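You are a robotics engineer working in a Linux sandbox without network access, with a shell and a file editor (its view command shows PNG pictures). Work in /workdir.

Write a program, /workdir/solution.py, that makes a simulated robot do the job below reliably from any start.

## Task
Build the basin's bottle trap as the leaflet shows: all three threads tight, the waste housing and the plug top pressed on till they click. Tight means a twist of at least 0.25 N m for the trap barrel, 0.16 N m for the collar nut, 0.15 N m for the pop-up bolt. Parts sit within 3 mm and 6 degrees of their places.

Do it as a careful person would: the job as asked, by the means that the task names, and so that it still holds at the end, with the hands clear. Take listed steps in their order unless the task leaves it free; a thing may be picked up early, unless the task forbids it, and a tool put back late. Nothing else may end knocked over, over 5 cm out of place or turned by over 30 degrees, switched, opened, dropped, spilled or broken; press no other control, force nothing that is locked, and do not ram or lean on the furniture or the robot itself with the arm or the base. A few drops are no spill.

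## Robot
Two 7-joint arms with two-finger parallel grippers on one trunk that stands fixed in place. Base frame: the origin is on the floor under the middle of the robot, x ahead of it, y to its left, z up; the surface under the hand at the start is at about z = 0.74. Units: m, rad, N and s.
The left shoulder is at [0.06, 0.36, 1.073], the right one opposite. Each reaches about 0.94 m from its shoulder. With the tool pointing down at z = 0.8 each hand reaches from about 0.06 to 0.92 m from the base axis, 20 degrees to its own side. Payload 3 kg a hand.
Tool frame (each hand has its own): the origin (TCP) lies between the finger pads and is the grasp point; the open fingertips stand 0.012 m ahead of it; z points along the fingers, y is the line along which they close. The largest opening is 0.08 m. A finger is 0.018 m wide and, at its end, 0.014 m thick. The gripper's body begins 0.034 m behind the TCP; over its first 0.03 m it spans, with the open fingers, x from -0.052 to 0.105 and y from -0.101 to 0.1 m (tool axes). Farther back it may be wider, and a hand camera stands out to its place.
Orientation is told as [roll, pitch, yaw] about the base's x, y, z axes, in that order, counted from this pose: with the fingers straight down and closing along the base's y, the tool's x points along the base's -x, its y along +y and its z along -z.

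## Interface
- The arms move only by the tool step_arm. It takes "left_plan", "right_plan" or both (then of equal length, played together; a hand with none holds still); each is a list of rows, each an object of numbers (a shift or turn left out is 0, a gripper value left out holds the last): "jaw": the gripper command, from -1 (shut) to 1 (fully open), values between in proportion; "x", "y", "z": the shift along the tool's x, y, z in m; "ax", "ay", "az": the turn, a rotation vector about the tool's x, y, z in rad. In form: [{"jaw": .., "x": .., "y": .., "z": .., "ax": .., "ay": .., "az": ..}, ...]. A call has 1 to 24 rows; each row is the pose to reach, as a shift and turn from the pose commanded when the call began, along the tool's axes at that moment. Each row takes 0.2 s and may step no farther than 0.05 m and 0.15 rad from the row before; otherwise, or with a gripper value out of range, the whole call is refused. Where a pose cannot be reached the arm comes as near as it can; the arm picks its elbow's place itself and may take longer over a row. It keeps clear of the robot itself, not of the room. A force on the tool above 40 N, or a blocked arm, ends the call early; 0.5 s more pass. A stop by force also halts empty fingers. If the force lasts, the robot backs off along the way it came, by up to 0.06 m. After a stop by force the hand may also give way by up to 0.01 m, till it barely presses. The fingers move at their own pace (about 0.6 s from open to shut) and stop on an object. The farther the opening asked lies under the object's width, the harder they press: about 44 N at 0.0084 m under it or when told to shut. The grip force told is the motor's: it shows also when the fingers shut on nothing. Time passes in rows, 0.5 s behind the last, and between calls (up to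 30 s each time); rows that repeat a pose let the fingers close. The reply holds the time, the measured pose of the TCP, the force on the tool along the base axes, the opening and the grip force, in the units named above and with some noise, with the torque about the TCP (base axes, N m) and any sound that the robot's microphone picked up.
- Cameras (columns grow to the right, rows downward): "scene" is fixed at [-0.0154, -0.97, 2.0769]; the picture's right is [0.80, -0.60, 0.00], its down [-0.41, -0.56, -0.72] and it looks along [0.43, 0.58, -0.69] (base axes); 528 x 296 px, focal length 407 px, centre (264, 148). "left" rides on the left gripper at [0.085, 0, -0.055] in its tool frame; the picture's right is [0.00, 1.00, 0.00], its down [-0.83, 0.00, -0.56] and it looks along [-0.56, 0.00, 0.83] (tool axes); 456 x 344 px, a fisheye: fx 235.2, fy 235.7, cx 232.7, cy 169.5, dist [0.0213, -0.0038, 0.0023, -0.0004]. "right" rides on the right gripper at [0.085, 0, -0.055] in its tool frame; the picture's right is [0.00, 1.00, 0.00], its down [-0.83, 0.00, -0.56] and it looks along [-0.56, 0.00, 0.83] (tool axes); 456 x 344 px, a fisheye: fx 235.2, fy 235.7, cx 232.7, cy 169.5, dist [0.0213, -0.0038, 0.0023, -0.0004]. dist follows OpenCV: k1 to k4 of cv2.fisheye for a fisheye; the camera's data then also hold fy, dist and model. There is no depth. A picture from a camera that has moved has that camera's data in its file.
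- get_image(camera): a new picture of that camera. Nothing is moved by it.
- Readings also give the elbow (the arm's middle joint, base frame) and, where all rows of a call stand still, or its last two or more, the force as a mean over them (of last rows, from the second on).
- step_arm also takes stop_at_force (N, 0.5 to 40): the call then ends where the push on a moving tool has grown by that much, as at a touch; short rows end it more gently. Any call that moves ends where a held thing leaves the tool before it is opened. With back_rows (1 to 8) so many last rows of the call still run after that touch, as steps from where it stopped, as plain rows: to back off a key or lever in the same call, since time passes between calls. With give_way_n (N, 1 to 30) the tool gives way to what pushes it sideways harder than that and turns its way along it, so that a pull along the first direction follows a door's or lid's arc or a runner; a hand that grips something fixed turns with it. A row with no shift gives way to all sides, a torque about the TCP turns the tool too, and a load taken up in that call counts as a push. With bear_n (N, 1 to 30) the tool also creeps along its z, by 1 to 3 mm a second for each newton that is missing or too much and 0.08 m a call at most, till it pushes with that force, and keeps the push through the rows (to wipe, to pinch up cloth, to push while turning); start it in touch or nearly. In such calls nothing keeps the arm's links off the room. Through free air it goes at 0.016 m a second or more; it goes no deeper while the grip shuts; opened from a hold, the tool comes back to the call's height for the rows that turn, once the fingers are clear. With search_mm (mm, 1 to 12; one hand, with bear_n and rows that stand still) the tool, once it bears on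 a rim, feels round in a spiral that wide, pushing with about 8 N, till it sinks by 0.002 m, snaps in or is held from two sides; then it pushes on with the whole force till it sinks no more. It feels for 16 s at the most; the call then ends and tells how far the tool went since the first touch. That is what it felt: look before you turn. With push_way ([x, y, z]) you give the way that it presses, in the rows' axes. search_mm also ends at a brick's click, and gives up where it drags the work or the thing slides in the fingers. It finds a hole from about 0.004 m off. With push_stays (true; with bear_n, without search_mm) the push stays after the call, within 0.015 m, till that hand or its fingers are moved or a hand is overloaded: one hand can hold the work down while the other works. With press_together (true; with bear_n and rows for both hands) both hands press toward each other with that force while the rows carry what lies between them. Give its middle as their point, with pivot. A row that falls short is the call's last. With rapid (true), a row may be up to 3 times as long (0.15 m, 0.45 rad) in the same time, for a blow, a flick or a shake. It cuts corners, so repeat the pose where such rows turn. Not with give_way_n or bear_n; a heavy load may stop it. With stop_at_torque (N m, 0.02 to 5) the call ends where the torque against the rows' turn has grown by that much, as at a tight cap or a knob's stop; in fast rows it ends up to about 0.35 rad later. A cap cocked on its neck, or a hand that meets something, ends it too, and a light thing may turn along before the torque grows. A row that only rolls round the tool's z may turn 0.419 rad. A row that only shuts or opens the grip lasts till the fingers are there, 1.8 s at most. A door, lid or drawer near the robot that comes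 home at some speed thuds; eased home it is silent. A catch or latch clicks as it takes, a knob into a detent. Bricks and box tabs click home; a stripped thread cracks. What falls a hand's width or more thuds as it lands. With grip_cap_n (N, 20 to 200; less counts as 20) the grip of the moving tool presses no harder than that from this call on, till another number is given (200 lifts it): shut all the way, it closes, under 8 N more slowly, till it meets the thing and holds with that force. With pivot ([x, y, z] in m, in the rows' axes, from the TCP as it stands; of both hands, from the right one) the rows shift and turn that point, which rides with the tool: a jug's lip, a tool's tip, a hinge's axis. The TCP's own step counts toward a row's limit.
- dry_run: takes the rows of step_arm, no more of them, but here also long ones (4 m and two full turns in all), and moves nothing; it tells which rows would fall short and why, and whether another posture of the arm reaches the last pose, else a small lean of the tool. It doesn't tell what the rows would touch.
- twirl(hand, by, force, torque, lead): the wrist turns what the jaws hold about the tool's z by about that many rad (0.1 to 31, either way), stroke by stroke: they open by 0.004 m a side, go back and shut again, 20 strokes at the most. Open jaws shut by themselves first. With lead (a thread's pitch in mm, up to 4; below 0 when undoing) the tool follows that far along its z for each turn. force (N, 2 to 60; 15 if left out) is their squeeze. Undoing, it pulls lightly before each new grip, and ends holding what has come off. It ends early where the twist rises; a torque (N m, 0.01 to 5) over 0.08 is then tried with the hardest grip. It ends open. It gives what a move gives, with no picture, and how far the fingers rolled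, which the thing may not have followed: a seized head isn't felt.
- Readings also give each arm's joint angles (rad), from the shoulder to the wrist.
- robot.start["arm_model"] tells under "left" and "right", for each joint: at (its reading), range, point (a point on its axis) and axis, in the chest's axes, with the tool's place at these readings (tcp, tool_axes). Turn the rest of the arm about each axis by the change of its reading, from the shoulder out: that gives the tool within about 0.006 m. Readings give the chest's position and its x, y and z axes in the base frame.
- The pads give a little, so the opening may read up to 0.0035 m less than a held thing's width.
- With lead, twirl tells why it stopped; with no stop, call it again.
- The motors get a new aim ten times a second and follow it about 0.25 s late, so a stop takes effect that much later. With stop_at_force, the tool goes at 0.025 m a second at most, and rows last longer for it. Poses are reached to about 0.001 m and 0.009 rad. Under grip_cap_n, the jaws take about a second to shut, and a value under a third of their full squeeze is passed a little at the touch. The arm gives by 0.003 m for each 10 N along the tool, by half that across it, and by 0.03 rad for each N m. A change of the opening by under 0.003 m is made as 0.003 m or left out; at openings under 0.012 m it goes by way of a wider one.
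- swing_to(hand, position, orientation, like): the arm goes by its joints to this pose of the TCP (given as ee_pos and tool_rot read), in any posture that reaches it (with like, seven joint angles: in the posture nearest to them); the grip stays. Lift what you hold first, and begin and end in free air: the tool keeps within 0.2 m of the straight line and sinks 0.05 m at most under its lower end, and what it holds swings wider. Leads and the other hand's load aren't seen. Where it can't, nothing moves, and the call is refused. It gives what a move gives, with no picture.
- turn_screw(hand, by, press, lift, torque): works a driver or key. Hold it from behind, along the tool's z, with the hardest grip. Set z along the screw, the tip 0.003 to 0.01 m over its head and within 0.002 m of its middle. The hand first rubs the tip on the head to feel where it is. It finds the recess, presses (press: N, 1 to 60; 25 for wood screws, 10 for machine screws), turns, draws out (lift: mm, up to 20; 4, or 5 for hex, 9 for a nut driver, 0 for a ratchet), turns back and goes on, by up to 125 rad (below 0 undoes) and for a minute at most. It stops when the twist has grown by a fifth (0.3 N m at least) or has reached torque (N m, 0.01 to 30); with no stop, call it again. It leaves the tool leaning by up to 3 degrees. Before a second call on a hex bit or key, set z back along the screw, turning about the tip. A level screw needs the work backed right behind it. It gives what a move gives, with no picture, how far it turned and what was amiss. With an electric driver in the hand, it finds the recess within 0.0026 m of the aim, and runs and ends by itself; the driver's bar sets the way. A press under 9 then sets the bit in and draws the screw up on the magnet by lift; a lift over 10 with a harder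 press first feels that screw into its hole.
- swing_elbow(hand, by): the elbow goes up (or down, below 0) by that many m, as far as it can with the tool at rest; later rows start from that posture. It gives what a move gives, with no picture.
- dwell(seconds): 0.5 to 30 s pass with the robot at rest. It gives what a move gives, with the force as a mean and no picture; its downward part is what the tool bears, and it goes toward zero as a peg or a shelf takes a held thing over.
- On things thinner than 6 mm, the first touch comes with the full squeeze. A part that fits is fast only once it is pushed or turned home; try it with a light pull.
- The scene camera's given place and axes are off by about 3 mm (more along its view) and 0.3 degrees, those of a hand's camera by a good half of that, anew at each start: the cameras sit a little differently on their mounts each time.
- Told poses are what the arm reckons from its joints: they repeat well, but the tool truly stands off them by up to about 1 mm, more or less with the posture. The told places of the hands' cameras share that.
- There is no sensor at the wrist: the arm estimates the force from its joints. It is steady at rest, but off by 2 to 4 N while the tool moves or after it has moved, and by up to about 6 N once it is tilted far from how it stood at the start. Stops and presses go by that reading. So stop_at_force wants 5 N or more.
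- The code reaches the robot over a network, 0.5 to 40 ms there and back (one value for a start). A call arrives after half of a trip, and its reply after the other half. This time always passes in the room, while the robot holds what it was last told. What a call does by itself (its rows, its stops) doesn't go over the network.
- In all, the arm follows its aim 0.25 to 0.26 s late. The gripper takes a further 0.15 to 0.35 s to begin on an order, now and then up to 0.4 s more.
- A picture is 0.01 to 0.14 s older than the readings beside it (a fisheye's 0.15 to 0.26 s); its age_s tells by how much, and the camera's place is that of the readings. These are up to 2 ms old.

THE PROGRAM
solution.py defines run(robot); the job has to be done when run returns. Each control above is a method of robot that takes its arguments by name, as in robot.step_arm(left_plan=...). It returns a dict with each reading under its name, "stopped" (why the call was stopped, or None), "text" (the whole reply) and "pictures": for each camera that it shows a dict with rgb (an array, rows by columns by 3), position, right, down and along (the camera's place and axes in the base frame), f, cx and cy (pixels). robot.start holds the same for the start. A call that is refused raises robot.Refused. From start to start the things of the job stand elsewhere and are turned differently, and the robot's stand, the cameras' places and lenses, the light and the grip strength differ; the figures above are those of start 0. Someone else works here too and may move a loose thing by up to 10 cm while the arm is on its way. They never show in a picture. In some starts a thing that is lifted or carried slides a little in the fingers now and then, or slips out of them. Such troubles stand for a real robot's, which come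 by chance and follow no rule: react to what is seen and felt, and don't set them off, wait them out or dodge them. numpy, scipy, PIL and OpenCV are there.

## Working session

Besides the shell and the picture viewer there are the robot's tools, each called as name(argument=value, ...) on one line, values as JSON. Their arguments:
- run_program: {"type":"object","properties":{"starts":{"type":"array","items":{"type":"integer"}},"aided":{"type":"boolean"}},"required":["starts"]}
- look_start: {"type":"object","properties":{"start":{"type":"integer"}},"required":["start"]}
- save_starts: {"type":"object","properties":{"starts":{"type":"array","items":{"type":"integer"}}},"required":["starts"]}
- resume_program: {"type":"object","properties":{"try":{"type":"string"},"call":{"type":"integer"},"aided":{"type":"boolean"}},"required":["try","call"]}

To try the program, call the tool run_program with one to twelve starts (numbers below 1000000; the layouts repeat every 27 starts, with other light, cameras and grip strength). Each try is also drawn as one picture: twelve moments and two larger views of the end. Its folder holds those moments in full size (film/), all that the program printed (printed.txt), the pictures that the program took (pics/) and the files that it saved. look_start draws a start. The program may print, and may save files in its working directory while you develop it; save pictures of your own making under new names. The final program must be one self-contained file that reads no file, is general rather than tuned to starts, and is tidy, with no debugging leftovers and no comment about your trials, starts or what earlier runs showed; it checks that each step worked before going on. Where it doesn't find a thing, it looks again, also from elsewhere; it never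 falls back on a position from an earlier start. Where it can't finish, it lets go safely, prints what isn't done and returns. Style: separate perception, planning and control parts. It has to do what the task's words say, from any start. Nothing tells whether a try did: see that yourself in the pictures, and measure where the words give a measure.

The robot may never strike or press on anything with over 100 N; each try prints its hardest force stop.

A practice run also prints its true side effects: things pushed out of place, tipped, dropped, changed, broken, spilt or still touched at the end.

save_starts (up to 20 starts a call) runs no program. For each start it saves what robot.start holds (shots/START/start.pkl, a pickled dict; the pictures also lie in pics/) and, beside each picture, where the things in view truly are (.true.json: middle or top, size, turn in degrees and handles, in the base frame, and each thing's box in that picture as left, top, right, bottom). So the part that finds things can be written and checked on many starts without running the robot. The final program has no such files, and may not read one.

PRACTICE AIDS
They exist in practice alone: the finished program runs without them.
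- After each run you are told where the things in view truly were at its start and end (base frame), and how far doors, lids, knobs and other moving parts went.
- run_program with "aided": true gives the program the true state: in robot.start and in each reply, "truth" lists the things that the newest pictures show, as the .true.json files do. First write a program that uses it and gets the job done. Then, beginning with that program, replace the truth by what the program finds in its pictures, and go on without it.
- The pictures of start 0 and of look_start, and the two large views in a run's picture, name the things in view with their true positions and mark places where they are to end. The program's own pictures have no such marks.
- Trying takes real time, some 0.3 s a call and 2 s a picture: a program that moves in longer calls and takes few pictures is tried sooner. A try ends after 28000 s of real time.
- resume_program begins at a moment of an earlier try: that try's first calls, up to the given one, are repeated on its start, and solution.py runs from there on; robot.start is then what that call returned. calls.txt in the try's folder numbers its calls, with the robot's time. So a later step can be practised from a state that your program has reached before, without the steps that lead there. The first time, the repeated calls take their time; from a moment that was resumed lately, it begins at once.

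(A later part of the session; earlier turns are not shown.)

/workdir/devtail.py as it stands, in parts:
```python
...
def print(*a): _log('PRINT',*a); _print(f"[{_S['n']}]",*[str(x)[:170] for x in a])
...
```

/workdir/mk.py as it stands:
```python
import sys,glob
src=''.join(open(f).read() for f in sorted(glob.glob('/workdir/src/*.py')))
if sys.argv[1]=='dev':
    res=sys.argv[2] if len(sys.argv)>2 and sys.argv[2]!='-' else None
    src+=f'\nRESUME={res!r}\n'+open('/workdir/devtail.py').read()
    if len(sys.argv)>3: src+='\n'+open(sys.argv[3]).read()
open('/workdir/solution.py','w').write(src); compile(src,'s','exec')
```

```bash
cd /workdir; cat lg.sh; python - <<'E'
import glob,re,numpy as np
out=[]
for f in sorted(glob.glob('/workdir/runs/0[5-7]*_start*/log.txt')):
    L=open(f).read().split('\n')
    for i,l in enumerate(L):
        if ' hook_over ' in l:
            fe=[m for m in L[i+1:i+5] if ' feel ' in m][:2]
            r=[]
            for m in fe:
                v=re.findall(r'<(-?[\d.]+) (-?[\d.]+) (-?[\d.]+) t',m)
                if len(v)>=2: r.append(round(float(np.linalg.norm(np.array(v[0],float)-np.array(v[1],float))),1))
            out.append((f.split('/')[3],r))
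a=[o for o in out if o[1]]
print(len(a)); print([o for o in a if o[1][0]>1.2 or len(o[1])>1 and o[1][1]>1.5])
E
```

```text
#!/bin/bash
# lg.sh run from to [width]
awk -v a=$2 -v b=$3 '$1>=a && $1<=b || $1!~/^[0-9]+$/' /workdir/runs/$1/log.txt | sed -E 's/ +/ /g; s/\(v[0-9 v]+\)//; s/ \. / /' | cut -c1-${4:-190}
214
[('051_start275', [1.9, 1.4]), ('051_start280', [0.3, 4.1]), ('051_start289', [0.7, 4.3]), ('052_start271', [1.5, 0.2]), ('056_start314', [0.9, 4.1]), ('056_start322', [1.3, 0.9]), ('058_start325', [1.2, 2.0]), ('058_start328', [1.8, 2.7]), ('058_start329', [0.6, 3.9]), ('058_start334', [0.7, 4.7]), ('058_start343', [1.2, 3.2]), ('060_start353', [1.4, 0.2]), ('060_start359', [1.9, 1.0]), ('062_start390', [1.6, 0.2]), ('062_start393', [1.9, 0.8]), ('062_start395', [0.5, 4.5]), ('064_start443', [1.6, 0.4]), ('064_start449', [0.5, 4.1]), ('066_start409', [1.8, 0.8]), ('066_start409', [4.7]), ('066_start409', [6.4]), ('066_start409', [4.7]), ('066_start409', [4.4]), ('066_start409', [4.5]), ('066_start409', [6.3]), ('066_start409', [6.4]), ('066_start409', [4.5]), ('066_start409', [0.6, 4.7]), ('066_start409', [1.5, 0.6]), ('066_start409', [1.4, 1.2]), ('066_start409', [1.3, 0.5]), ('066_start409', [1.3, 0.3]), ('066_start409', [1.3, 0.7]), ('066_start409', [1.3, 0.8]), ('066_start447', [1.3, 0.3]), ('066_start447', [2.4, 2.0]), ('066_start447', [4.3]), ('066_start447', [2.0, 5.5]), ('066_start447', [4.0]), ('066_start447', [4.2]), ('066_start447', [4.4]), ('066_start447', [4.2]), ('066_start447', [4.3]), ('066_start447', [5.3]), ('066_start447', [5.3]), ('066_start447', [2.3, 2.1]), ('066_start449', [4.1]), ('066_start449', [4.3]), ('066_start449', [4.4]), ('066_start449', [4.1]), ('066_start449', [4.0]), ('066_start449', [5.9]), ('066_start449', [7.3]), ('066_start449',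 [4.8]), ('066_start449', [0.9, 4.2]), ('071_start459', [0.8, 1.6]), ('071_start460', [1.3, 0.9]), ('071_start464', [0.4, 3.9]), ('071_start468', [0.9, 1.6]), ('071_start470', [2.5, 6.2]), ('071_start474', [1.4, 0.8]), ('071_start476', [0.6, 4.8]), ('071_start479', [0.7, 1.7]), ('071_start484', [2.5])]
```

```bash
cd /workdir; python mk.py dev - && rm -rf tmp/src_072 && cp -r src tmp/src_072
```

```text
(no output)
```

run_program(starts=[486,489,491,492,494,497,499,502,505,507,510,511], aided=true)

```text
start 486: the program ran to its end; ended at 1995 s after 1433 calls; force stops 0; side effects: none; picture: runs/073_start486/film.png
truly, at the start (base frame, m): hair sieve middle [0.623, 0.103, 0.777], turned -169.0 degrees; base seal middle [0.672, 0.205, 0.759], turned -90.0 degrees; dip tube middle [0.842, 0.393, 0.797], turned -134.0 degrees; tube washer middle [0.708, 0.365, 0.751], turned 75.0 degrees; waste gasket middle [0.672, -0.155, 0.76], turned -90.0 degrees; strainer flange middle [0.652, -0.299, 0.757], turned 88.0 degrees; trap barrel middle [0.788, 0.154, 0.772], turned 26.0 degrees; collar nut middle [0.64, -0.006, 0.758], turned -40.0 degrees; waste housing middle [0.824, -0.115, 0.769], turned -34.0 degrees; pop-up bolt middle [0.84, -0.322, 0.751], turned 157.0 degrees; plug top middle [0.733, -0.058, 0.758], turned -174.0 degrees; trap base middle [0.74, 0.07, 0.776], turned -90.0 degrees; grey draining board middle [0.74, 0.07, 0.755], turned -90.0 degrees; bottle trap leaflet middle [1.007, -0.049, 0.873], turned -93.0 degrees
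truly, at the end (base frame, m): base seal middle [0.74, 0.071, 0.792], turned 169.0 degrees; dip tube middle [0.74, 0.07, 0.859], turned 123.0 degrees; waste gasket middle [0.74, 0.071, 0.933], turned -85.0 degrees; strainer flange middle [0.74, 0.07, 0.931], turned -123.0 degrees; trap barrel middle [0.74, 0.053, 0.831], turned -93.0 degrees; collar nut middle [0.741, 0.07, 0.867], turned -144.0 degrees; waste housing middle [0.74, 0.07, 0.913], turned -18.0 degrees; pop-up bolt middle [0.745, 0.064, 0.947], turned -61.0 degrees; plug top middle [0.733, -0.058, 0.758], turned -174.0 degrees
[138] While fitting the barrel: the left arm fell short of its aim
[374] The barrel is tight with a twist of 0.50 N m
[614] The nut is tight with a twist of 0.36 N m
[815] While fitting the bolt: something is in the fingers' way
[879] While fitting the bolt: the bolt is not to be seen
[934] While fitting the bolt: the bolt is not to be seen
[989] While fitting the bolt: the bolt is not to be seen
[1044] While fitting the bolt: the bolt is not to be seen
[1099] While fitting the bolt: the bolt is not to be seen
[1154] While fitting the bolt: the bolt is not to be seen
[1209] While fitting the bolt: the bolt is not to be seen
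[1264] While fitting the bolt: the bolt is not to be seen
[1319] While fitting the bolt: the bolt is not to be seen
[1374] While fitting the bolt: the bolt is not to be seen
[1429] While fitting the bolt: the bolt is not to be seen
[1429] Stopping: gave up fitting the bolt
[1433] Not done: bolt, plug

start 489: the program ran to its end; ended at 1449 s after 925 calls; force stops 0; side effects: none; picture: runs/073_start489/film.png
truly, at the start (base frame, m): hair sieve middle [0.63, 0.068, 0.777], turned 12.0 degrees; base seal middle [0.672, 0.205, 0.759], turned -90.0 degrees; dip tube middle [0.837, 0.353, 0.797], turned -118.0 degrees; tube washer middle [0.712, 0.263, 0.751], turned -17.0 degrees; waste gasket middle [0.672, -0.155, 0.76], turned -90.0 degrees; strainer flange middle [0.754, -0.098, 0.757], turned 95.0 degrees; trap barrel middle [0.818, 0.174, 0.772], turned -21.0 degrees; collar nut middle [0.814, -0.185, 0.758], turned -60.0 degrees; waste housing middle [0.819, 0.081, 0.769], turned -91.0 degrees; pop-up bolt middle [0.623, -0.294, 0.759], turned 65.0 degrees; plug top middle [0.79, -0.272, 0.758], turned 103.0 degrees; trap base middle [0.74, 0.07, 0.776], turned -90.0 degrees; grey draining board middle [0.74, 0.07, 0.755], turned -90.0 degrees
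truly, at the end (base frame, m): base seal middle [0.74, 0.069, 0.792], turned -171.0 degrees; dip tube middle [0.741, 0.07, 0.859], turned -121.0 degrees; waste gasket middle [0.741, 0.069, 0.933], turned -76.0 degrees; strainer flange middle [0.741, 0.069, 0.931], turned 147.0 degrees; trap barrel middle [0.737, 0.053, 0.831], turned -102.0 degrees; collar nut middle [0.741, 0.07, 0.867], turned 2.0 degrees; waste housing middle [0.741, 0.07, 0.913], turned -116.0 degrees; pop-up bolt middle [0.741, 0.07, 0.941], turned -79.0 degrees; plug top middle [0.741, 0.07, 0.971], turned 160.0 degrees
[269] The barrel is tight with a twist of 0.50 N m
[486] The nut is tight with a twist of 0.22 N m
[562] While fitting the gasket: stopped in row 16 (left hand): the held thing left the tool; the commanded pose is now the measured one
[852] The bolt is tight with a twist of 0.26 N m
[925] The trap is built

start 491: the program ran to its end; ended at 1269 s after 839 calls; force stops 0; side effects: none; picture: runs/073_start491/film.png
truly, at the start (base frame, m): hair sieve middle [0.83, -0.01, 0.777], turned -53.0 degrees; base seal middle [0.672, 0.105, 0.759], turned -90.0 degrees; dip tube middle [0.76, 0.171, 0.797], turned -177.0 degrees; tube washer middle [0.843, 0.23, 0.751], turned 159.0 degrees; waste gasket middle [0.672, -0.255, 0.76], turned -90.0 degrees; strainer flange middle [0.804, -0.334, 0.757], turned -164.0 degrees; trap barrel middle [0.634, 0.254, 0.772], turned 113.0 degrees; collar nut middle [0.672, -0.165, 0.758], turned -90.0 degrees; waste housing middle [0.792, -0.13, 0.769], turned 118.0 degrees; pop-up bolt middle [0.738, -0.258, 0.759], turned 30.0 degrees; plug top middle [0.633, -0.082, 0.758], turned 86.0 degrees; trap base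 middle [0.74, -0.03, 0.776], turned -90.0 degrees; grey draining board middle [0.74, -0.03, 0.755], turned -90.0 degrees
truly, at the end (base frame, m): base seal middle [0.74, -0.03, 0.792], turned -90.0 degrees; dip tube middle [0.741, -0.029, 0.859], turned 138.0 degrees; waste gasket middle [0.741, -0.029, 0.933], turned -120.0 degrees; strainer flange middle [0.741, -0.029, 0.931], turned 169.0 degrees; trap barrel middle [0.736, -0.013, 0.831], turned 107.0 degrees; collar nut middle [0.741, -0.029, 0.867], turned -96.0 degrees; waste housing middle [0.741, -0.029, 0.913], turned 92.0 degrees; pop-up bolt middle [0.741, -0.029, 0.941], turned 94.0 degrees; plug top middle [0.741, -0.029, 0.971], turned 87.0 degrees
[267] The barrel is tight with a twist of 0.51 N m
[494] The nut is tight with a twist of 0.40 N m
[773] The bolt is tight with a twist of 0.22 N m
[839] The trap is built

start 492: the program ran to its end; ended at 1657 s after 1292 calls; force stops 0; side effects: none; picture: runs/073_start492/film.png
truly, at the start (base frame, m): hair sieve middle [0.867, 0.201, 0.777], turned 169.0 degrees; base seal middle [0.672, 0.105, 0.759], turned -90.0 degrees; dip tube middle [0.719, 0.224, 0.797], turned -17.0 degrees; tube washer middle [0.613, -0.002, 0.751], turned 123.0 degrees; waste gasket middle [0.672, -0.255, 0.76], turned -90.0 degrees; strainer flange middle [0.802, -0.255, 0.757], turned -90.0 degrees; trap barrel middle [0.648, 0.322, 0.772], turned -1.0 degrees; collar nut middle [0.695, -0.163, 0.758], turned -132.0 degrees; waste housing middle [0.615, -0.082, 0.769], turned 79.0 degrees; pop-up bolt middle [0.817, -0.422, 0.751], turned -153.0 degrees; plug top middle [0.772, -0.409, 0.756], turned -102.0 degrees; trap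 base middle [0.74, -0.03, 0.776], turned -90.0 degrees; grey draining board middle [0.74, -0.03, 0.755], turned -90.0 degrees
truly, at the end (base frame, m): base seal middle [0.741, -0.03, 0.792], turned 162.0 degrees; dip tube middle [0.741, -0.03, 0.859], turned -123.0 degrees; waste gasket middle [0.741, -0.029, 0.933], turned -89.0 degrees; strainer flange middle [0.741, -0.03, 0.931], turned -90.0 degrees; trap barrel middle [0.732, -0.045, 0.831], turned -119.0 degrees; collar nut middle [0.741, -0.03, 0.867], turned 122.0 degrees; waste housing middle [0.741, -0.03, 0.913], turned 79.0 degrees; pop-up bolt middle [0.745, -0.037, 0.947], turned -73.0 degrees; plug top middle [0.772, -0.409, 0.756], turned -102.0 degrees
[318] The barrel is tight with a twist of 0.36 N m
[509] The nut is tight with a twist of 0.21 N m
[690] While fitting the bolt: the bolt does not sit right on the trap
[748] While fitting the bolt: the bolt is not to be seen
[802] While fitting the bolt: the bolt is not to be seen
[856] While fitting the bolt: the bolt is not to be seen
[910] While fitting the bolt: the bolt is not to be seen
[964] While fitting the bolt: the bolt is not to be seen
[1018] While fitting the bolt: the bolt is not to be seen
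[1072] While fitting the bolt: the bolt is not to be seen
[1126] While fitting the bolt: the bolt is not to be seen
[1180] While fitting the bolt: the bolt is not to be seen
[1234] While fitting the bolt: the bolt is not to be seen
[1288] While fitting the bolt: the bolt is not to be seen
[1288] Stopping: gave up fitting the bolt
[1292] Not done: bolt, plug

start 494: the program ran to its end; ended at 1463 s after 957 calls; force stops 0; side effects: none; picture: runs/073_start494/film.png
truly, at the start (base frame, m): hair sieve middle [0.738, 0.355, 0.774], turned -29.0 degrees; base seal middle [0.672, 0.105, 0.759], turned -90.0 degrees; dip tube middle [0.841, 0.181, 0.797], turned 174.0 degrees; tube washer middle [0.872, 0.235, 0.75], turned 95.0 degrees; waste gasket middle [0.672, -0.255, 0.76], turned -90.0 degrees; strainer flange middle [0.628, -0.379, 0.757], turned -4.0 degrees; trap barrel middle [0.724, 0.199, 0.772], turned 176.0 degrees; collar nut middle [0.735, -0.177, 0.758], turned 104.0 degrees; waste housing middle [0.821, -0.082, 0.769], turned 72.0 degrees; pop-up bolt middle [0.74, -0.09, 0.759], turned -37.0 degrees; plug top middle [0.656, -0.078, 0.758], turned -24.0 degrees; trap base middle [0.74, -0.03, 0.776], turned -90.0 degrees; grey draining board middle [0.74, -0.03, 0.755], turned -90.0 degrees
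truly, at the end (base frame, m): base seal middle [0.741, -0.03, 0.792], turned -97.0 degrees; dip tube middle [0.74, -0.03, 0.859], turned 149.0 degrees; waste gasket middle [0.74, -0.03, 0.933], turned -116.0 degrees; strainer flange middle [0.739, -0.029, 0.931], turned -32.0 degrees; trap barrel middle [0.735, -0.013, 0.831], turned 106.0 degrees; collar nut middle [0.74, -0.03, 0.867], turned 98.0 degrees; waste housing middle [0.74, -0.03, 0.913], turned 60.0 degrees; pop-up bolt middle [0.74, -0.03, 0.941], turned -104.0 degrees; plug top middle [0.74, -0.03, 0.971], turned -24.0 degrees
[358] The barrel is tight with a twist of 0.33 N m
[614] The nut is tight with a twist of 0.29 N m
[891] The bolt is tight with a twist of 0.20 N m
[957] The trap is built

start 497: the program ran to its end; ended at 1503 s after 967 calls; force stops 0; side effects: none; picture: runs/073_start497/film.png
truly, at the start (base frame, m): hair sieve middle [0.747, 0.27, 0.777], turned 23.0 degrees; base seal middle [0.672, 0.105, 0.759], turned -90.0 degrees; dip tube middle [0.765, 0.402, 0.756], turned 179.0 degrees; tube washer middle [0.766, 0.171, 0.751], turned 87.0 degrees; waste gasket middle [0.672, -0.255, 0.76], turned -90.0 degrees; strainer flange middle [0.779, -0.261, 0.757], turned 62.0 degrees; trap barrel middle [0.877, 0.276, 0.77], turned 36.0 degrees; collar nut middle [0.641, -0.009, 0.758], turned 72.0 degrees; waste housing middle [0.751, -0.163, 0.769], turned -109.0 degrees; pop-up bolt middle [0.678, -0.149, 0.759], turned 106.0 degrees; plug top middle [0.815, -0.36, 0.758], turned -166.0 degrees; trap base middle [0.74, -0.03, 0.776], turned -90.0 degrees; grey draining board middle [0.74, -0.03, 0.755], turned -90.0 degrees
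truly, at the end (base frame, m): base seal middle [0.741, -0.03, 0.792], turned -42.0 degrees; dip tube middle [0.741, -0.029, 0.859], turned 167.0 degrees; waste gasket middle [0.741, -0.03, 0.933], turned -115.0 degrees; strainer flange middle [0.741, -0.029, 0.931], turned 38.0 degrees; trap barrel middle [0.735, -0.013, 0.831], turned 110.0 degrees; collar nut middle [0.741, -0.03, 0.867], turned -157.0 degrees; waste housing middle [0.741, -0.029, 0.913], turned -131.0 degrees; pop-up bolt middle [0.741, -0.029, 0.941], turned -58.0 degrees; plug top middle [0.741, -0.029, 0.971], turned -162.0 degrees
[163] While fitting the barrel: something is in the fingers' way
[302] The barrel is tight with a twist of 0.33 N m
[500] While fitting the nut: the right arm fell short of its aim
[564] The nut is tight with a twist of 0.27 N m
[901] The bolt is tight with a twist of 0.20 N m
[967] The trap is built

start 499: the program ran to its end; ended at 1405 s after 960 calls; force stops 0; side effects: none; picture: runs/073_start499/film.png
truly, at the start (base frame, m): hair sieve middle [0.769, 0.139, 0.777], turned 150.0 degrees; base seal middle [0.672, 0.105, 0.759], turned -90.0 degrees; dip tube middle [0.761, 0.253, 0.797], turned 14.0 degrees; tube washer middle [0.815, -0.049, 0.751], turned 123.0 degrees; waste gasket middle [0.672, -0.255, 0.76], turned -90.0 degrees; strainer flange middle [0.821, -0.273, 0.757], turned -4.0 degrees; trap barrel middle [0.618, 0.03, 0.77], turned 167.0 degrees; collar nut middle [0.633, -0.121, 0.758], turned -132.0 degrees; waste housing middle [0.728, -0.142, 0.769], turned 138.0 degrees; pop-up bolt middle [0.734, -0.28, 0.759], turned 123.0 degrees; plug top middle [0.812, -0.379, 0.758], turned 116.0 degrees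; trap base middle [0.74, -0.03, 0.776], turned -90.0 degrees; grey draining board middle [0.74, -0.03, 0.755], turned -90.0 degrees
truly, at the end (base frame, m): base seal middle [0.74, -0.029, 0.792], turned -75.0 degrees; dip tube middle [0.741, -0.029, 0.859], turned -24.0 degrees; waste gasket middle [0.741, -0.03, 0.933], turned -117.0 degrees; strainer flange middle [0.741, -0.029, 0.931], turned -32.0 degrees; trap barrel middle [0.733, -0.014, 0.831], turned 116.0 degrees; collar nut middle [0.741, -0.03, 0.867], turned -122.0 degrees; waste housing middle [0.741, -0.029, 0.913], turned 109.0 degrees; pop-up bolt middle [0.741, -0.029, 0.941], turned 169.0 degrees; plug top middle [0.741, -0.029, 0.971], turned 114.0 degrees
[72] While moving the washer aside: the washer did not stay where it was put
[344] The barrel is tight with a twist of 0.40 N m
[589] The nut is tight with a twist of 0.23 N m
[897] The bolt is tight with a twist of 0.20 N m
[960] The trap is built

start 502: the program ran to its end; ended at 1339 s after 884 calls; force stops 0; side effects: none; picture: runs/073_start502/film.png
truly, at the start (base frame, m): hair sieve middle [0.746, 0.216, 0.777], turned -50.0 degrees; base seal middle [0.672, 0.105, 0.759], turned -90.0 degrees; dip tube middle [0.73, 0.039, 0.797], turned 155.0 degrees; tube washer middle [0.614, 0.132, 0.751], turned -80.0 degrees; waste gasket middle [0.672, -0.255, 0.76], turned -90.0 degrees; strainer flange middle [0.797, -0.122, 0.757], turned 73.0 degrees; trap barrel middle [0.736, 0.345, 0.769], turned -146.0 degrees; collar nut middle [0.672, -0.165, 0.758], turned -90.0 degrees; waste housing middle [0.66, -0.053, 0.769], turned 84.0 degrees; pop-up bolt middle [0.768, -0.19, 0.759], turned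 -120.0 degrees; plug top middle [0.767, -0.304, 0.758], turned -14.0 degrees; trap base middle [0.74, -0.03, 0.776], turned -90.0 degrees; grey draining board middle [0.74, -0.03, 0.755], turned -90.0 degrees
truly, at the end (base frame, m): base seal middle [0.741, -0.03, 0.792], turned -51.0 degrees; dip tube middle [0.741, -0.029, 0.859], turned 122.0 degrees; waste gasket middle [0.741, -0.029, 0.933], turned -122.0 degrees; strainer flange middle [0.742, -0.029, 0.931], turned 41.0 degrees; trap barrel middle [0.737, -0.013, 0.831], turned 102.0 degrees; collar nut middle [0.741, -0.029, 0.867], turned -82.0 degrees; waste housing middle [0.741, -0.029, 0.913], turned 54.0 degrees; pop-up bolt middle [0.741, -0.029, 0.941], turned -94.0 degrees; plug top middle [0.741, -0.029, 0.971], turned 3.0 degrees
[310] The barrel is tight with a twist of 0.33 N m
[533] The nut is tight with a twist of 0.42 N m
[817] The bolt is tight with a twist of 0.21 N m
[884] The trap is built

start 505: the program ran to its end; ended at 1735 s after 1152 calls; force stops 0; side effects: none; picture: runs/073_start505/film.png
truly, at the start (base frame, m): hair sieve middle [0.675, -0.004, 0.777], turned -121.0 degrees; base seal middle [0.722, 0.205, 0.759], turned -90.0 degrees; dip tube middle [0.905, 0.265, 0.797], turned -159.0 degrees; tube washer middle [0.862, 0.42, 0.751], turned 21.0 degrees; waste gasket middle [0.722, -0.155, 0.76], turned -90.0 degrees; strainer flange middle [0.794, -0.136, 0.757], turned 2.0 degrees; trap barrel middle [0.717, 0.31, 0.772], turned -173.0 degrees; collar nut middle [0.752, -0.017, 0.758], turned 148.0 degrees; waste housing middle [0.67, 0.096, 0.769], turned 105.0 degrees; pop-up bolt middle [0.86, -0.155, 0.759], turned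 58.0 degrees; plug top middle [0.851, -0.294, 0.758], turned -123.0 degrees; trap base middle [0.79, 0.07, 0.776], turned -90.0 degrees; grey draining board middle [0.79, 0.07, 0.755], turned -90.0 degrees
truly, at the end (base frame, m): base seal middle [0.791, 0.069, 0.792], turned -154.0 degrees; dip tube middle [0.792, 0.069, 0.859], turned -13.0 degrees; waste gasket middle [0.792, 0.069, 0.933], turned -126.0 degrees; strainer flange middle [0.792, 0.07, 0.931], turned -27.0 degrees; trap barrel middle [0.785, 0.053, 0.831], turned -112.0 degrees; collar nut middle [0.791, 0.069, 0.867], turned 29.0 degrees; waste housing middle [0.792, 0.069, 0.913], turned 77.0 degrees; pop-up bolt middle [0.792, 0.069, 0.941], turned -156.0 degrees; plug top middle [0.792, 0.069, 0.971], turned 144.0 degrees
[99] While fitting the seal: stopped in row 12 (left hand): the held thing left the tool; the commanded pose is now the measured one
[276] The barrel is tight with a twist of 0.44 N m
[299] While fitting the tube: stopped in row 10 (left hand): the held thing left the tool; the commanded pose is now the measured one
[333] While fitting the tube: stopped in row 5 (left hand): the held thing left the tool; the commanded pose is now the measured one
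[422] While fitting the washer: the washer does not sit right on the trap
[472] No view from there: the right hand has no free way
[647] The nut is tight with a twist of 0.28 N m
[1009] The bolt is tight with a twist of 0.33 N m
[1043] While fitting the plug: stopped in row 5 (right hand): the held thing left the tool; the commanded pose is now the measured one
[1152] The trap is built

start 507: the program ran to its end; ended at 1337 s after 1053 calls; force stops 0; side effects: bt washer on the floor; picture: runs/073_start507/film.png
truly, at the start (base frame, m): hair sieve middle [0.668, 0.247, 0.777], turned -87.0 degrees; base seal middle [0.672, 0.155, 0.759], turned -90.0 degrees; dip tube middle [0.851, 0.358, 0.797], turned -128.0 degrees; tube washer middle [0.711, 0.09, 0.751], turned -117.0 degrees; waste gasket middle [0.672, -0.205, 0.76], turned -90.0 degrees; strainer flange middle [0.827, -0.159, 0.757], turned 91.0 degrees; trap barrel middle [0.603, 0.043, 0.767], turned -7.0 degrees; collar nut middle [0.732, -0.083, 0.758], turned -95.0 degrees; waste housing middle [0.806, -0.063, 0.769], turned -98.0 degrees; pop-up bolt middle [0.744, -0.157, 0.759], turned -43.0 degrees; plug top middle [0.752, -0.32, 0.758], turned 14.0 degrees; trap base middle [0.74, 0.02, 0.776], turned -90.0 degrees; grey draining board middle [0.74, 0.02, 0.755], turned -90.0 degrees
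truly, at the end (base frame, m): base seal middle [0.741, 0.02, 0.792], turned -66.0 degrees; dip tube middle [0.741, 0.02, 0.859], turned -129.0 degrees; waste gasket middle [0.672, -0.205, 0.76], turned -90.0 degrees; strainer flange middle [0.827, -0.159, 0.757], turned 91.0 degrees; trap barrel middle [0.754, 0.031, 0.831], turned 39.0 degrees; collar nut middle [0.732, -0.083, 0.758], turned -95.0 degrees; waste housing middle [0.806, -0.063, 0.769], turned -98.0 degrees; pop-up bolt middle [0.746, -0.162, 0.759], turned -72.0 degrees; plug top middle [0.752, -0.32, 0.758], turned 14.0 degrees
[119] While fitting the seal: stopped in row 7 (left hand): the held thing left the tool; the commanded pose is now the measured one
[386] The barrel is tight with a twist of 0.43 N m
[445] While fitting the washer: stopped in row 9 (right hand): the held thing left the tool; the commanded pose is now the measured one
[496] While fitting the washer: the washer is not to be seen
[550] While fitting the washer: the washer is not to be seen
[606] While fitting the washer: the washer is not to be seen
[661] While fitting the washer: the washer is not to be seen
[716] While fitting the washer: the washer is not to be seen
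[771] While fitting the washer: the washer is not to be seen
[827] While fitting the washer: the washer is not to be seen
[882] While fitting the washer: the washer is not to be seen
[938] While fitting the washer: the washer is not to be seen
[993] While fitting the washer: the washer is not to be seen
[1049] While fitting the washer: the washer is not to be seen
[1049] Stopping: gave up fitting the washer
[1053] Not done: washer, nut, housing, gasket, flange, bolt, plug

start 510: the program ran to its end; ended at 1424 s after 928 calls; force stops 0; side effects: none; picture: runs/073_start510/film.png
truly, at the start (base frame, m): hair sieve middle [0.653, 0.021, 0.777], turned -165.0 degrees; base seal middle [0.672, 0.205, 0.759], turned -90.0 degrees; dip tube middle [0.65, 0.389, 0.797], turned 136.0 degrees; tube washer middle [0.872, 0.384, 0.75], turned 124.0 degrees; waste gasket middle [0.672, -0.155, 0.76], turned -90.0 degrees; strainer flange middle [0.806, -0.19, 0.757], turned 93.0 degrees; trap barrel middle [0.812, 0.27, 0.772], turned -177.0 degrees; collar nut middle [0.62, 0.131, 0.758], turned 159.0 degrees; waste housing middle [0.817, 0.082, 0.769], turned -88.0 degrees; pop-up bolt middle [0.855, -0.257, 0.759], turned 145.0 degrees; plug top middle [0.761, -0.299, 0.758], turned -30.0 degrees; trap base middle [0.74, 0.07, 0.776], turned -90.0 degrees; grey draining board middle [0.74, 0.07, 0.755], turned -90.0 degrees
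truly, at the end (base frame, m): base seal middle [0.741, 0.069, 0.792], turned -7.0 degrees; dip tube middle [0.741, 0.069, 0.859], turned -63.0 degrees; waste gasket middle [0.74, 0.069, 0.933], turned -120.0 degrees; strainer flange middle [0.74, 0.069, 0.931], turned 79.0 degrees; trap barrel middle [0.728, 0.058, 0.831], turned -137.0 degrees; collar nut middle [0.741, 0.069, 0.867], turned -14.0 degrees; waste housing middle [0.741, 0.069, 0.913], turned -117.0 degrees; pop-up bolt middle [0.741, 0.069, 0.941], turned -156.0 degrees; plug top middle [0.741, 0.069, 0.971], turned 103.0 degrees
[275] The barrel is tight with a twist of 0.47 N m
[521] The nut is tight with a twist of 0.45 N m
[854] The bolt is tight with a twist of 0.21 N m
[928] The trap is built

start 511: the program ran to its end; ended at 1379 s after 913 calls; force stops 0; side effects: none; picture: runs/073_start511/film.png
truly, at the start (base frame, m): hair sieve middle [0.746, -0.137, 0.777], turned 169.0 degrees; base seal middle [0.672, 0.105, 0.759], turned -90.0 degrees; dip tube middle [0.894, 0.385, 0.756], turned 133.0 degrees; tube washer middle [0.746, 0.319, 0.751], turned 34.0 degrees; waste gasket middle [0.672, -0.255, 0.76], turned -90.0 degrees; strainer flange middle [0.817, -0.08, 0.757], turned 3.0 degrees; trap barrel middle [0.768, 0.205, 0.772], turned 164.0 degrees; collar nut middle [0.665, -0.004, 0.758], turned 17.0 degrees; waste housing middle [0.666, -0.107, 0.769], turned -158.0 degrees; pop-up bolt middle [0.717, -0.39, 0.759], turned 77.0 degrees; plug top middle [0.792, -0.36, 0.758], turned 35.0 degrees; trap base middle [0.74, -0.03, 0.776], turned -90.0 degrees; grey draining board middle [0.74, -0.03, 0.755], turned -90.0 degrees
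truly, at the end (base frame, m): base seal middle [0.74, -0.03, 0.792], turned -84.0 degrees; dip tube middle [0.739, -0.031, 0.859], turned 156.0 degrees; waste gasket middle [0.739, -0.031, 0.933], turned -114.0 degrees; strainer flange middle [0.739, -0.03, 0.931], turned -25.0 degrees; trap barrel middle [0.738, -0.013, 0.831], turned 95.0 degrees; collar nut middle [0.74, -0.03, 0.867], turned 107.0 degrees; waste housing middle [0.739, -0.031, 0.913], turned 176.0 degrees; pop-up bolt middle [0.739, -0.031, 0.941], turned 123.0 degrees; plug top middle [0.739, -0.031, 0.971], turned 41.0 degrees
[158] While fitting the barrel: stopped in row 6 (left hand): the held thing left the tool; the commanded pose is now the measured one
[292] The barrel is tight with a twist of 0.47 N m
[534] The nut is tight with a twist of 0.33 N m
[638] While fitting the flange: stopped in row 5 (right hand): the held thing left the tool; the commanded pose is now the measured one
[849] The bolt is tight with a twist of 0.22 N m
[913] The trap is built
```

```bash
cd /workdir; ./lg.sh 073_start486 735 885 230 | grep -v 'travel\|_leave\|look_at\|swing\|strains' | tail -70
```

```text
 735 1183 grip right 0.059 200 -> None w0.0573 f33.9 
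 737 1185 fit_held flange <-5.7 0.0 22.8 t164.0 x-149>  -> (0.6888 <-5.6 0.4 23.1 t164.6 x-149>) d[0.0001, 0.0004, 0.0003] a0.011 mid[0.6521, -0.2976, 0.7871] TRUTH [0.652, -0.299, 0.788] t1 y87.0 
 737 1185 hold_as right <-5.6 0.4 23.1 t164.6 x-149>
 737 1185 put_on right flange [24]
 744 1197 fit_held flange <-5.6 0.4 23.1 t164.6 x-149>  -> (0.3433 <-5.4 -0.1 23.5 t165.2 x-149>) d[0.0002, -0.0004, 0.0004] a0.011 mid[0.7422, 0.0712, 0.9671] TRUTH [0.744, 0.071, 0.968] t0 y-122.0 
 744 1197 hold_as right <-5.4 -0.1 23.5 t165.2 x-149>
 744 1197 fit_slid flange <-5.6 0.4 23.1 t164.6 x-149>  -> (0.4019 <-10.6 -0.2 27.6 t161.0 x-149>) d[-0.0049, -0.0005, 0.0045] a0.064 mid[0.7389, 0.0713, 0.9618] TRUTH [0.744, 0.071, 0.968] t0 y-122.0 
 744 1197 aim_at housing  ((flange <741.3 70.5 955.4 t0.7 x-164>) (flange <742.2 71.2 957.6 t0.3 x150>)) -> False <741.8 70.6 891.5 t0.2 x-0>TRUTH [0.741, 0.07, 0.913] t0 y-19.0 
 744 1197 lower right <741.1 70.7 955.4 t165.2 x0> 0.002714 0
 745 1200 feel right <741.1 70.7 961.1 t165.2 x0> -> <741.2 70.4 960.4 t165.0 x0> at<741.2 70.4 960.4 t165.0 x0> F[-0.2, -0.4, 0.5] 
 748 1203 feel right <741.1 70.7 951.4 t165.2 x0> 0.003 -> <741.3 70.6 951.0 t165.5 x0> at<741.3 70.6 951.0 t165.5 x0> F[-1.0, -0.3, -0.6] 
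 748 1203 sink right <741.1 70.7 955.4 t165.2 x0> 0.005714 0.004 -> -0.004396 
 748 1203 let_go right 0.068
 755 1212 fit_on_trap flange  -> (0.7108 <739.6 71.8 921.4 t0.6 x-0>) mid[0.7396, 0.0719, 0.9309] TRUTH [0.74, 0.07, 0.931] t0 y-122.0 
 755 1212 ===== bolt real2943 cpu525
 755 1212 inspect bolt
 761 1220 refit bolt <831.0 -349.5 749.5 t85.4 x-108>  -> (0.5275 <828.5 -348.2 751.7 t90.0 x-22>) mid[0.8396, -0.3203, 0.7517] TRUTH [0.84, -0.322, 0.751] t91 y157.0 
 761 1220 search bolt  [0.8153, -0.346] [0.8653, -0.296] -> (0.5755 <850.9 -292.0 751.6 t91.6 x66>) mid[0.8401, -0.32, 0.7507] TRUTH [0.84, -0.322, 0.751] t91 y157.0 
 765 1229 thread_ripple <849.8 -291.9 751.0 t92.2 x-111> v124 -> 5.931 
 765 1229 thread_ripple <827.8 -347.6 748.7 t87.8 x-112> v124 -> 0.3244 
 765 1229 to_trap bolt -> Carry(2.0 right G<3.0 -0.0 41.5 t90.0 x180>w0.022) 
 769 1234 refit bolt <850.9 -292.0 752.1 t91.6 x-111>  -> (0.4871 <852.1 -292.7 751.8 t90.0 x-19>) mid[0.8406, -0.3204, 0.7518] TRUTH [0.84, -0.322, 0.751] t91 y157.0 
 769 1234 refit bolt <850.9 -292.0 752.1 t91.6 x-111>  -> (0.531 <850.8 -292.1 751.8 t90.0 x-22>) mid[0.8398, -0.32, 0.7518] TRUTH [0.84, -0.322, 0.751] t91 y157.0 
 772 1236 refit bolt <850.8 -292.1 751.8 t90.0 x-22>  -> (0.4839 <850.5 -292.0 751.8 t90.0 x-18>) mid[0.8398, -0.32, 0.7518] TRUTH [0.84, -0.322, 0.751] t91 y157.0 
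 772 1236 refit bolt <850.8 -292.1 751.8 t90.0 x-22>  -> (0.5244 <850.7 -292.0 751.8 t90.0 x-66>) mid[0.8398, -0.32, 0.7518] TRUTH [0.84, -0.322, 0.751] t91 y157.0 
 772 1236 take right bolt G<3.0 -0.0 41.5 t90.0 x180>w0.022
 776 1243 feel right <835.6 -330.7 754.8 t180.0 x-111> -> <835.9 -331.0 754.9 t179.8 x-111> at<835.9 -331.0 754.9 t179.8 x-111> F[-0.3, 0.3, 0.6] 
 777 1244 grip right 0.022 200 -> None w0.021 f34.4 
 779 1245 fit_held bolt <-41.5 0.0 3.0 t90.0 x104>  -> (0.4089 <-41.4 -0.0 3.2 t90.1 x180>) d[0.0001, -0.0, 0.0002] a0.002 mid[0.8399, -0.3196, 0.7815] TRUTH [0.84, -0.321, 0.781] t91 y157.0 
 779 1245 hold_as right <-41.4 -0.0 3.2 t90.1 x180>
 779 1245 put_on right bolt [24]
 786 1255 fit_held bolt <-41.4 -0.0 3.2 t90.1 x180>  -> (0.1477 <-41.3 -0.1 3.2 t89.8 x-0>) d[0.0001, -0.0, 0.0] a0.004 mid[0.7399, 0.0728, 0.9925] TRUTH [0.741, 0.072, 0.994] t2 y-64.0 
 786 1255 fit_slid bolt <-41.4 -0.0 3.2 t90.1 x180>  -> (0.2794 <-55.4 0.2 8.9 t81.8 x0>) d[-0.0139, 0.0002, 0.0058] a0.144 mid[0.7483, 0.0676, 0.9781] TRUTH [0.741, 0.072, 0.994] t2 y-64.0 
 786 1255 fit_slid bolt <-41.4 -0.0 3.2 t90.1 x180>  -> (0.2794 <-55.4 0.2 8.9 t81.8 x0>) d[-0.0139, 0.0002, 0.0058] a0.144 mid[0.7483, 0.0676, 0.9781] TRUTH [0.741, 0.072, 0.994] t2 y-64.0 
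 786 1255 fit_held bolt <-41.4 -0.0 3.2 t90.1 x180>  -> (0.1477 <-41.3 -0.1 3.2 t89.8 x-0>) d[0.0001, -0.0, 0.0] a0.004 mid[0.7399, 0.0728, 0.9925] TRUTH [0.741, 0.072, 0.994] t2 y-64.0 
 786 1255 hold_as right <-55.4 0.2 8.9 t81.8 x0>
 786 1255 aim_at flange  ((bolt <744.5 71.3 950.1 t8.1 x177>) (bolt <744.6 69.7 948.4 t8.3 x150>)) -> True <741.0 72.2 921.9 t0.3 x-0>TRUTH [0.74, 0.07, 0.931] t0 y-122.0 
 787 1258 feel right <715.4 61.3 1002.5 t81.8 x150> -> <716.3 60.5 1003.2 t81.8 x151> at<716.3 60.5 1003.2 t81.8 x151> F[-1.8, -0.2, -0.8] 
 790 1262 feel right <715.4 61.3 987.5 t81.8 x150> 0.003 -> <715.6 60.5 987.1 t81.4 x150> at<715.6 60.5 987.1 t81.4 x150> F[-1.0, 0.0, 0.3] 
 790 1262 sink right <715.4 61.3 994.5 t81.8 x150> 0.008 0.007 -> -0.007424 
 792 1265 lower right <726.7 80.7 971.5 t81.8 x150> 0.007 0.0026
 793 1267 feel right <726.7 80.7 981.5 t81.8 x150> -> <727.3 80.5 981.6 t82.1 x148> at<727.3 80.5 981.6 t82.1 x148> F[-1.6, -0.7, 1.8] 
 795 1270 feel right <726.7 80.7 967.5 t81.8 x150> 0.003 -> <726.3 81.2 967.8 t81.7 x150> at<726.3 81.2 967.8 t81.7 x150> F[-0.9, -1.6, 0.7] 
 795 1270 sink right <726.7 80.7 971.5 t81.8 x150> 0.01 0.004 -> -0.003724 
 795 1270 let_go right 0.031
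 803 1279 fit_on_trap bolt  -> (0.3633 <742.1 69.9 920.4 t0.1 x0>) mid[0.742, 0.07, 0.9504] TRUTH [0.745, 0.063, 0.947] t49 y-64.0 
 803 1279 turn_part bolt 48.94
 811 1293 aim_at bolt  -> False <742.1 69.9 920.4 t0.1 x0>TRUTH [0.745, 0.063, 0.947] t49 y-64.0 
 815 1298 feel left <742.0 70.0 964.9 t180.0 x-127> -> <742.1 70.0 980.8 t179.6 x-128> at<742.1 70.0 980.8 t179.6 x-128> F[-1.5, -2.0, 2.2] 
 815 1298 PRINT While fitting the bolt: something is in the fingers' way
 815 1298 recover
 815 1298 let_go left 0.0339 0.04
 817 1301 relocate bolt <742.1 69.9 920.4 t0.1 x0>
 827 1311 fit_on_trap bolt  -> (0.19 <741.4 70.1 921.9 t0.2 x0>) mid[0.7414, 0.07, 0.9519] TRUTH [0.745, 0.063, 0.947] t49 y-62.0 
 827 1311 find bolt <742.1 69.9 920.4 t0.1 x0>
 833 1318 search bolt  [0.612, -0.06] [0.872, 0.2] -> (0.3187 <797.2 8.0 760.1 t88.3 x-37>) mid[0.8159, -0.0154, 0.761] TRUTH [0.745, 0.063, 0.947] t49 y-62.0 
 857 1348 search bolt  [0.5138, -0.3994] [0.9688, 0.5406] -> (0 None) 
 879 1370 search bolt  [0.5138, -0.3994] [0.9688, 0.5406] -> (0 None) 
 879 1370 PRINT While fitting the bolt: the bolt is not to be seen
 879 1370 recover
 879 1370 relocate bolt None
```

```bash
cd /workdir; ./lg.sh 073_start492 640 752 230 | grep -v 'travel\|_leave\|look_at\|swing\|strains' | tail -50
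```

```text
 644 948 refit bolt <832.8 -448.5 749.4 t85.0 x-60>  -> (0.4413 <833.7 -447.3 749.0 t84.9 x-60>) mid[0.818, -0.4218, 0.7517] TRUTH [0.818, -0.422, 0.751] t91 y-152.0 
 644 948 search bolt  [0.7927, -0.4477] [0.8427, -0.3977] -> (0.4814 <803.1 -397.0 752.3 t94.2 x120>) mid[0.8191, -0.4222, 0.7501] TRUTH [0.818, -0.422, 0.751] t91 y-152.0 
 647 953 thread_ripple <801.5 -397.6 755.1 t96.0 x-58> v106 -> 0.629 
 647 953 thread_ripple <833.8 -447.7 748.9 t84.0 x-57> v106 -> 0.06969 
 647 953 to_trap bolt -> Carry(3.7 right G<3.0 -0.0 41.5 t90.0 x180>w0.022) 
 651 959 refit bolt <803.1 -397.0 754.1 t94.2 x-58>  -> (0.4689 <805.1 -396.5 751.8 t90.0 x30>) mid[0.8201, -0.4225, 0.7518] TRUTH [0.818, -0.422, 0.751] t91 y-152.0 
 651 959 refit bolt <803.1 -397.0 754.1 t94.2 x-58>  -> (0.4487 <802.4 -397.2 754.5 t95.7 x-58>) mid[0.8184, -0.4223, 0.7515] TRUTH [0.818, -0.422, 0.751] t91 y-152.0 
 654 961 refit bolt <805.1 -396.5 751.8 t90.0 x30>  -> (0.4652 <804.0 -397.9 751.8 t90.0 x31>) mid[0.8194, -0.4236, 0.7518] TRUTH [0.818, -0.422, 0.751] t91 y-152.0 
 654 961 refit bolt <805.1 -396.5 751.8 t90.0 x30>  -> (0.4419 <804.1 -397.2 751.2 t90.0 x28>) mid[0.819, -0.4233, 0.7512] TRUTH [0.818, -0.422, 0.751] t91 y-152.0 
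 654 961 take right bolt G<3.0 -0.0 41.5 t90.0 x180>w0.022
 657 967 feel right <825.4 -433.5 754.8 t179.8 x-59> -> <826.1 -434.0 755.8 t179.5 x-59> at<826.1 -434.0 755.8 t179.5 x-59> F[0.0, 0.8, -1.3] 
 660 969 grip right 0.022 200 -> None w0.0207 f37.0 
 662 971 fit_held bolt <-41.5 0.0 3.0 t90.0 x104>  -> (0.3016 <-41.4 -0.1 3.0 t89.7 x-0>) d[0.0001, -0.0001, -0.0] a0.005 mid[0.8193, -0.4236, 0.7823] TRUTH [0.818, -0.422, 0.782] t91 y-152.0 
 662 971 hold_as right <-41.4 -0.1 3.0 t89.7 x-0>
 662 971 put_on right bolt [24]
 669 980 fit_held bolt <-41.4 -0.1 3.0 t89.7 x-0>  -> (0.1642 <-41.5 -0.1 2.9 t89.9 x-0>) d[-0.0001, -0.0, -0.0] a0.002 mid[0.7419, -0.0302, 0.9919] TRUTH [0.743, -0.03, 0.989] t1 y-79.0 
 669 980 fit_slid bolt <-41.4 -0.1 3.0 t89.7 x-0>  -> (0.2991 <-54.8 -0.1 10.7 t85.6 x-0>) d[-0.0134, -0.0001, 0.0078] a0.072 mid[0.7491, -0.0372, 0.9785] TRUTH [0.743, -0.03, 0.989] t1 y-79.0 
 669 980 fit_slid bolt <-41.4 -0.1 3.0 t89.7 x-0>  -> (0.2991 <-54.8 -0.1 10.7 t85.6 x-0>) d[-0.0134, -0.0001, 0.0078] a0.072 mid[0.7491, -0.0372, 0.9785] TRUTH [0.743, -0.03, 0.989] t1 y-79.0 
 669 980 fit_held bolt <-41.4 -0.1 3.0 t89.7 x-0>  -> (0.1642 <-41.5 -0.1 2.9 t89.9 x-0>) d[-0.0001, -0.0, -0.0] a0.002 mid[0.7419, -0.0302, 0.9919] TRUTH [0.743, -0.03, 0.989] t1 y-79.0 
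 669 980 hold_as right <-54.8 -0.1 10.7 t85.6 x-0>
 669 980 aim_at flange  ((bolt <750.3 -30.2 947.4 t4.1 x-179>) (bolt <747.6 -35.6 948.6 t4.3 x135>)) -> True <744.6 -30.7 920.2 t0.3 x-0>TRUTH [0.741, -0.03, 0.931] t0 y-90.0 
 670 984 feel right <717.9 -36.3 1002.8 t85.6 x136> -> <718.2 -36.0 1002.6 t85.8 x135> at<718.2 -36.0 1002.6 t85.8 x135> F[0.2, 2.5, -3.5] 
 671 986 feel right <717.9 -36.3 987.8 t85.6 x136> 0.003 -> <718.3 -36.0 987.6 t85.4 x135> at<718.3 -36.0 987.6 t85.4 x135> F[-0.8, 2.6, -3.3] 
 671 986 sink right <717.9 -36.3 994.8 t85.6 x136> 0.008 0.007 -> -0.007238 
 673 988 lower right <733.8 -20.4 971.8 t85.6 x136> 0.007 0.0026
 674 990 feel right <733.8 -20.4 981.8 t85.6 x136> -> <733.9 -20.1 982.3 t85.8 x136> at<733.9 -20.1 982.3 t85.8 x136> F[-0.4, 1.7, -3.7] 
 676 993 feel right <733.8 -20.4 967.8 t85.6 x136> 0.003 -> <733.8 -20.8 968.4 t85.7 x136> at<733.8 -20.8 968.4 t85.7 x136> F[-1.5, 1.3, -0.1] 
 676 993 sink right <733.8 -20.4 971.8 t85.6 x136> 0.01 0.004 -> -0.003438 
 676 993 let_go right 0.031
 684 1003 fit_on_trap bolt  -> (0.3344 <743.2 -31.8 913.8 t23.5 x1>) mid[0.7499, -0.0417, 0.9413] TRUTH [0.745, -0.037, 0.947] t49 y-71.0 
 690 1012 fit_on_trap bolt  -> (0.3848 <737.1 -22.1 919.0 t39.2 x7>) mid[0.7473, -0.0381, 0.9422] TRUTH [0.745, -0.037, 0.947] t49 y-71.0 
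 690 1012 PRINT While fitting the bolt: the bolt does not sit right on the trap
 690 1012 recover
 690 1012 relocate bolt <737.1 -22.1 918.0 t39.2 x7>
 700 1028 fit_on_trap bolt  -> (0.2712 <738.2 -34.1 916.2 t13.8 x1>) mid[0.7449, -0.0366, 0.9453] TRUTH [0.745, -0.037, 0.947] t49 y-71.0 
 700 1028 find bolt <737.1 -22.1 918.0 t39.2 x7>
 706 1034 search bolt  [0.6173, -0.1681] [0.8773, 0.0919] -> (0 None) 
 726 1053 search bolt  [0.513, -0.5015] [0.968, 0.4385] -> (0 None) 
 748 1074 search bolt  [0.513, -0.5015] [0.968, 0.4385] -> (0 None) 
 748 1074 PRINT While fitting the bolt: the bolt is not to be seen
 748 1074 recover
 748 1074 relocate bolt None
```

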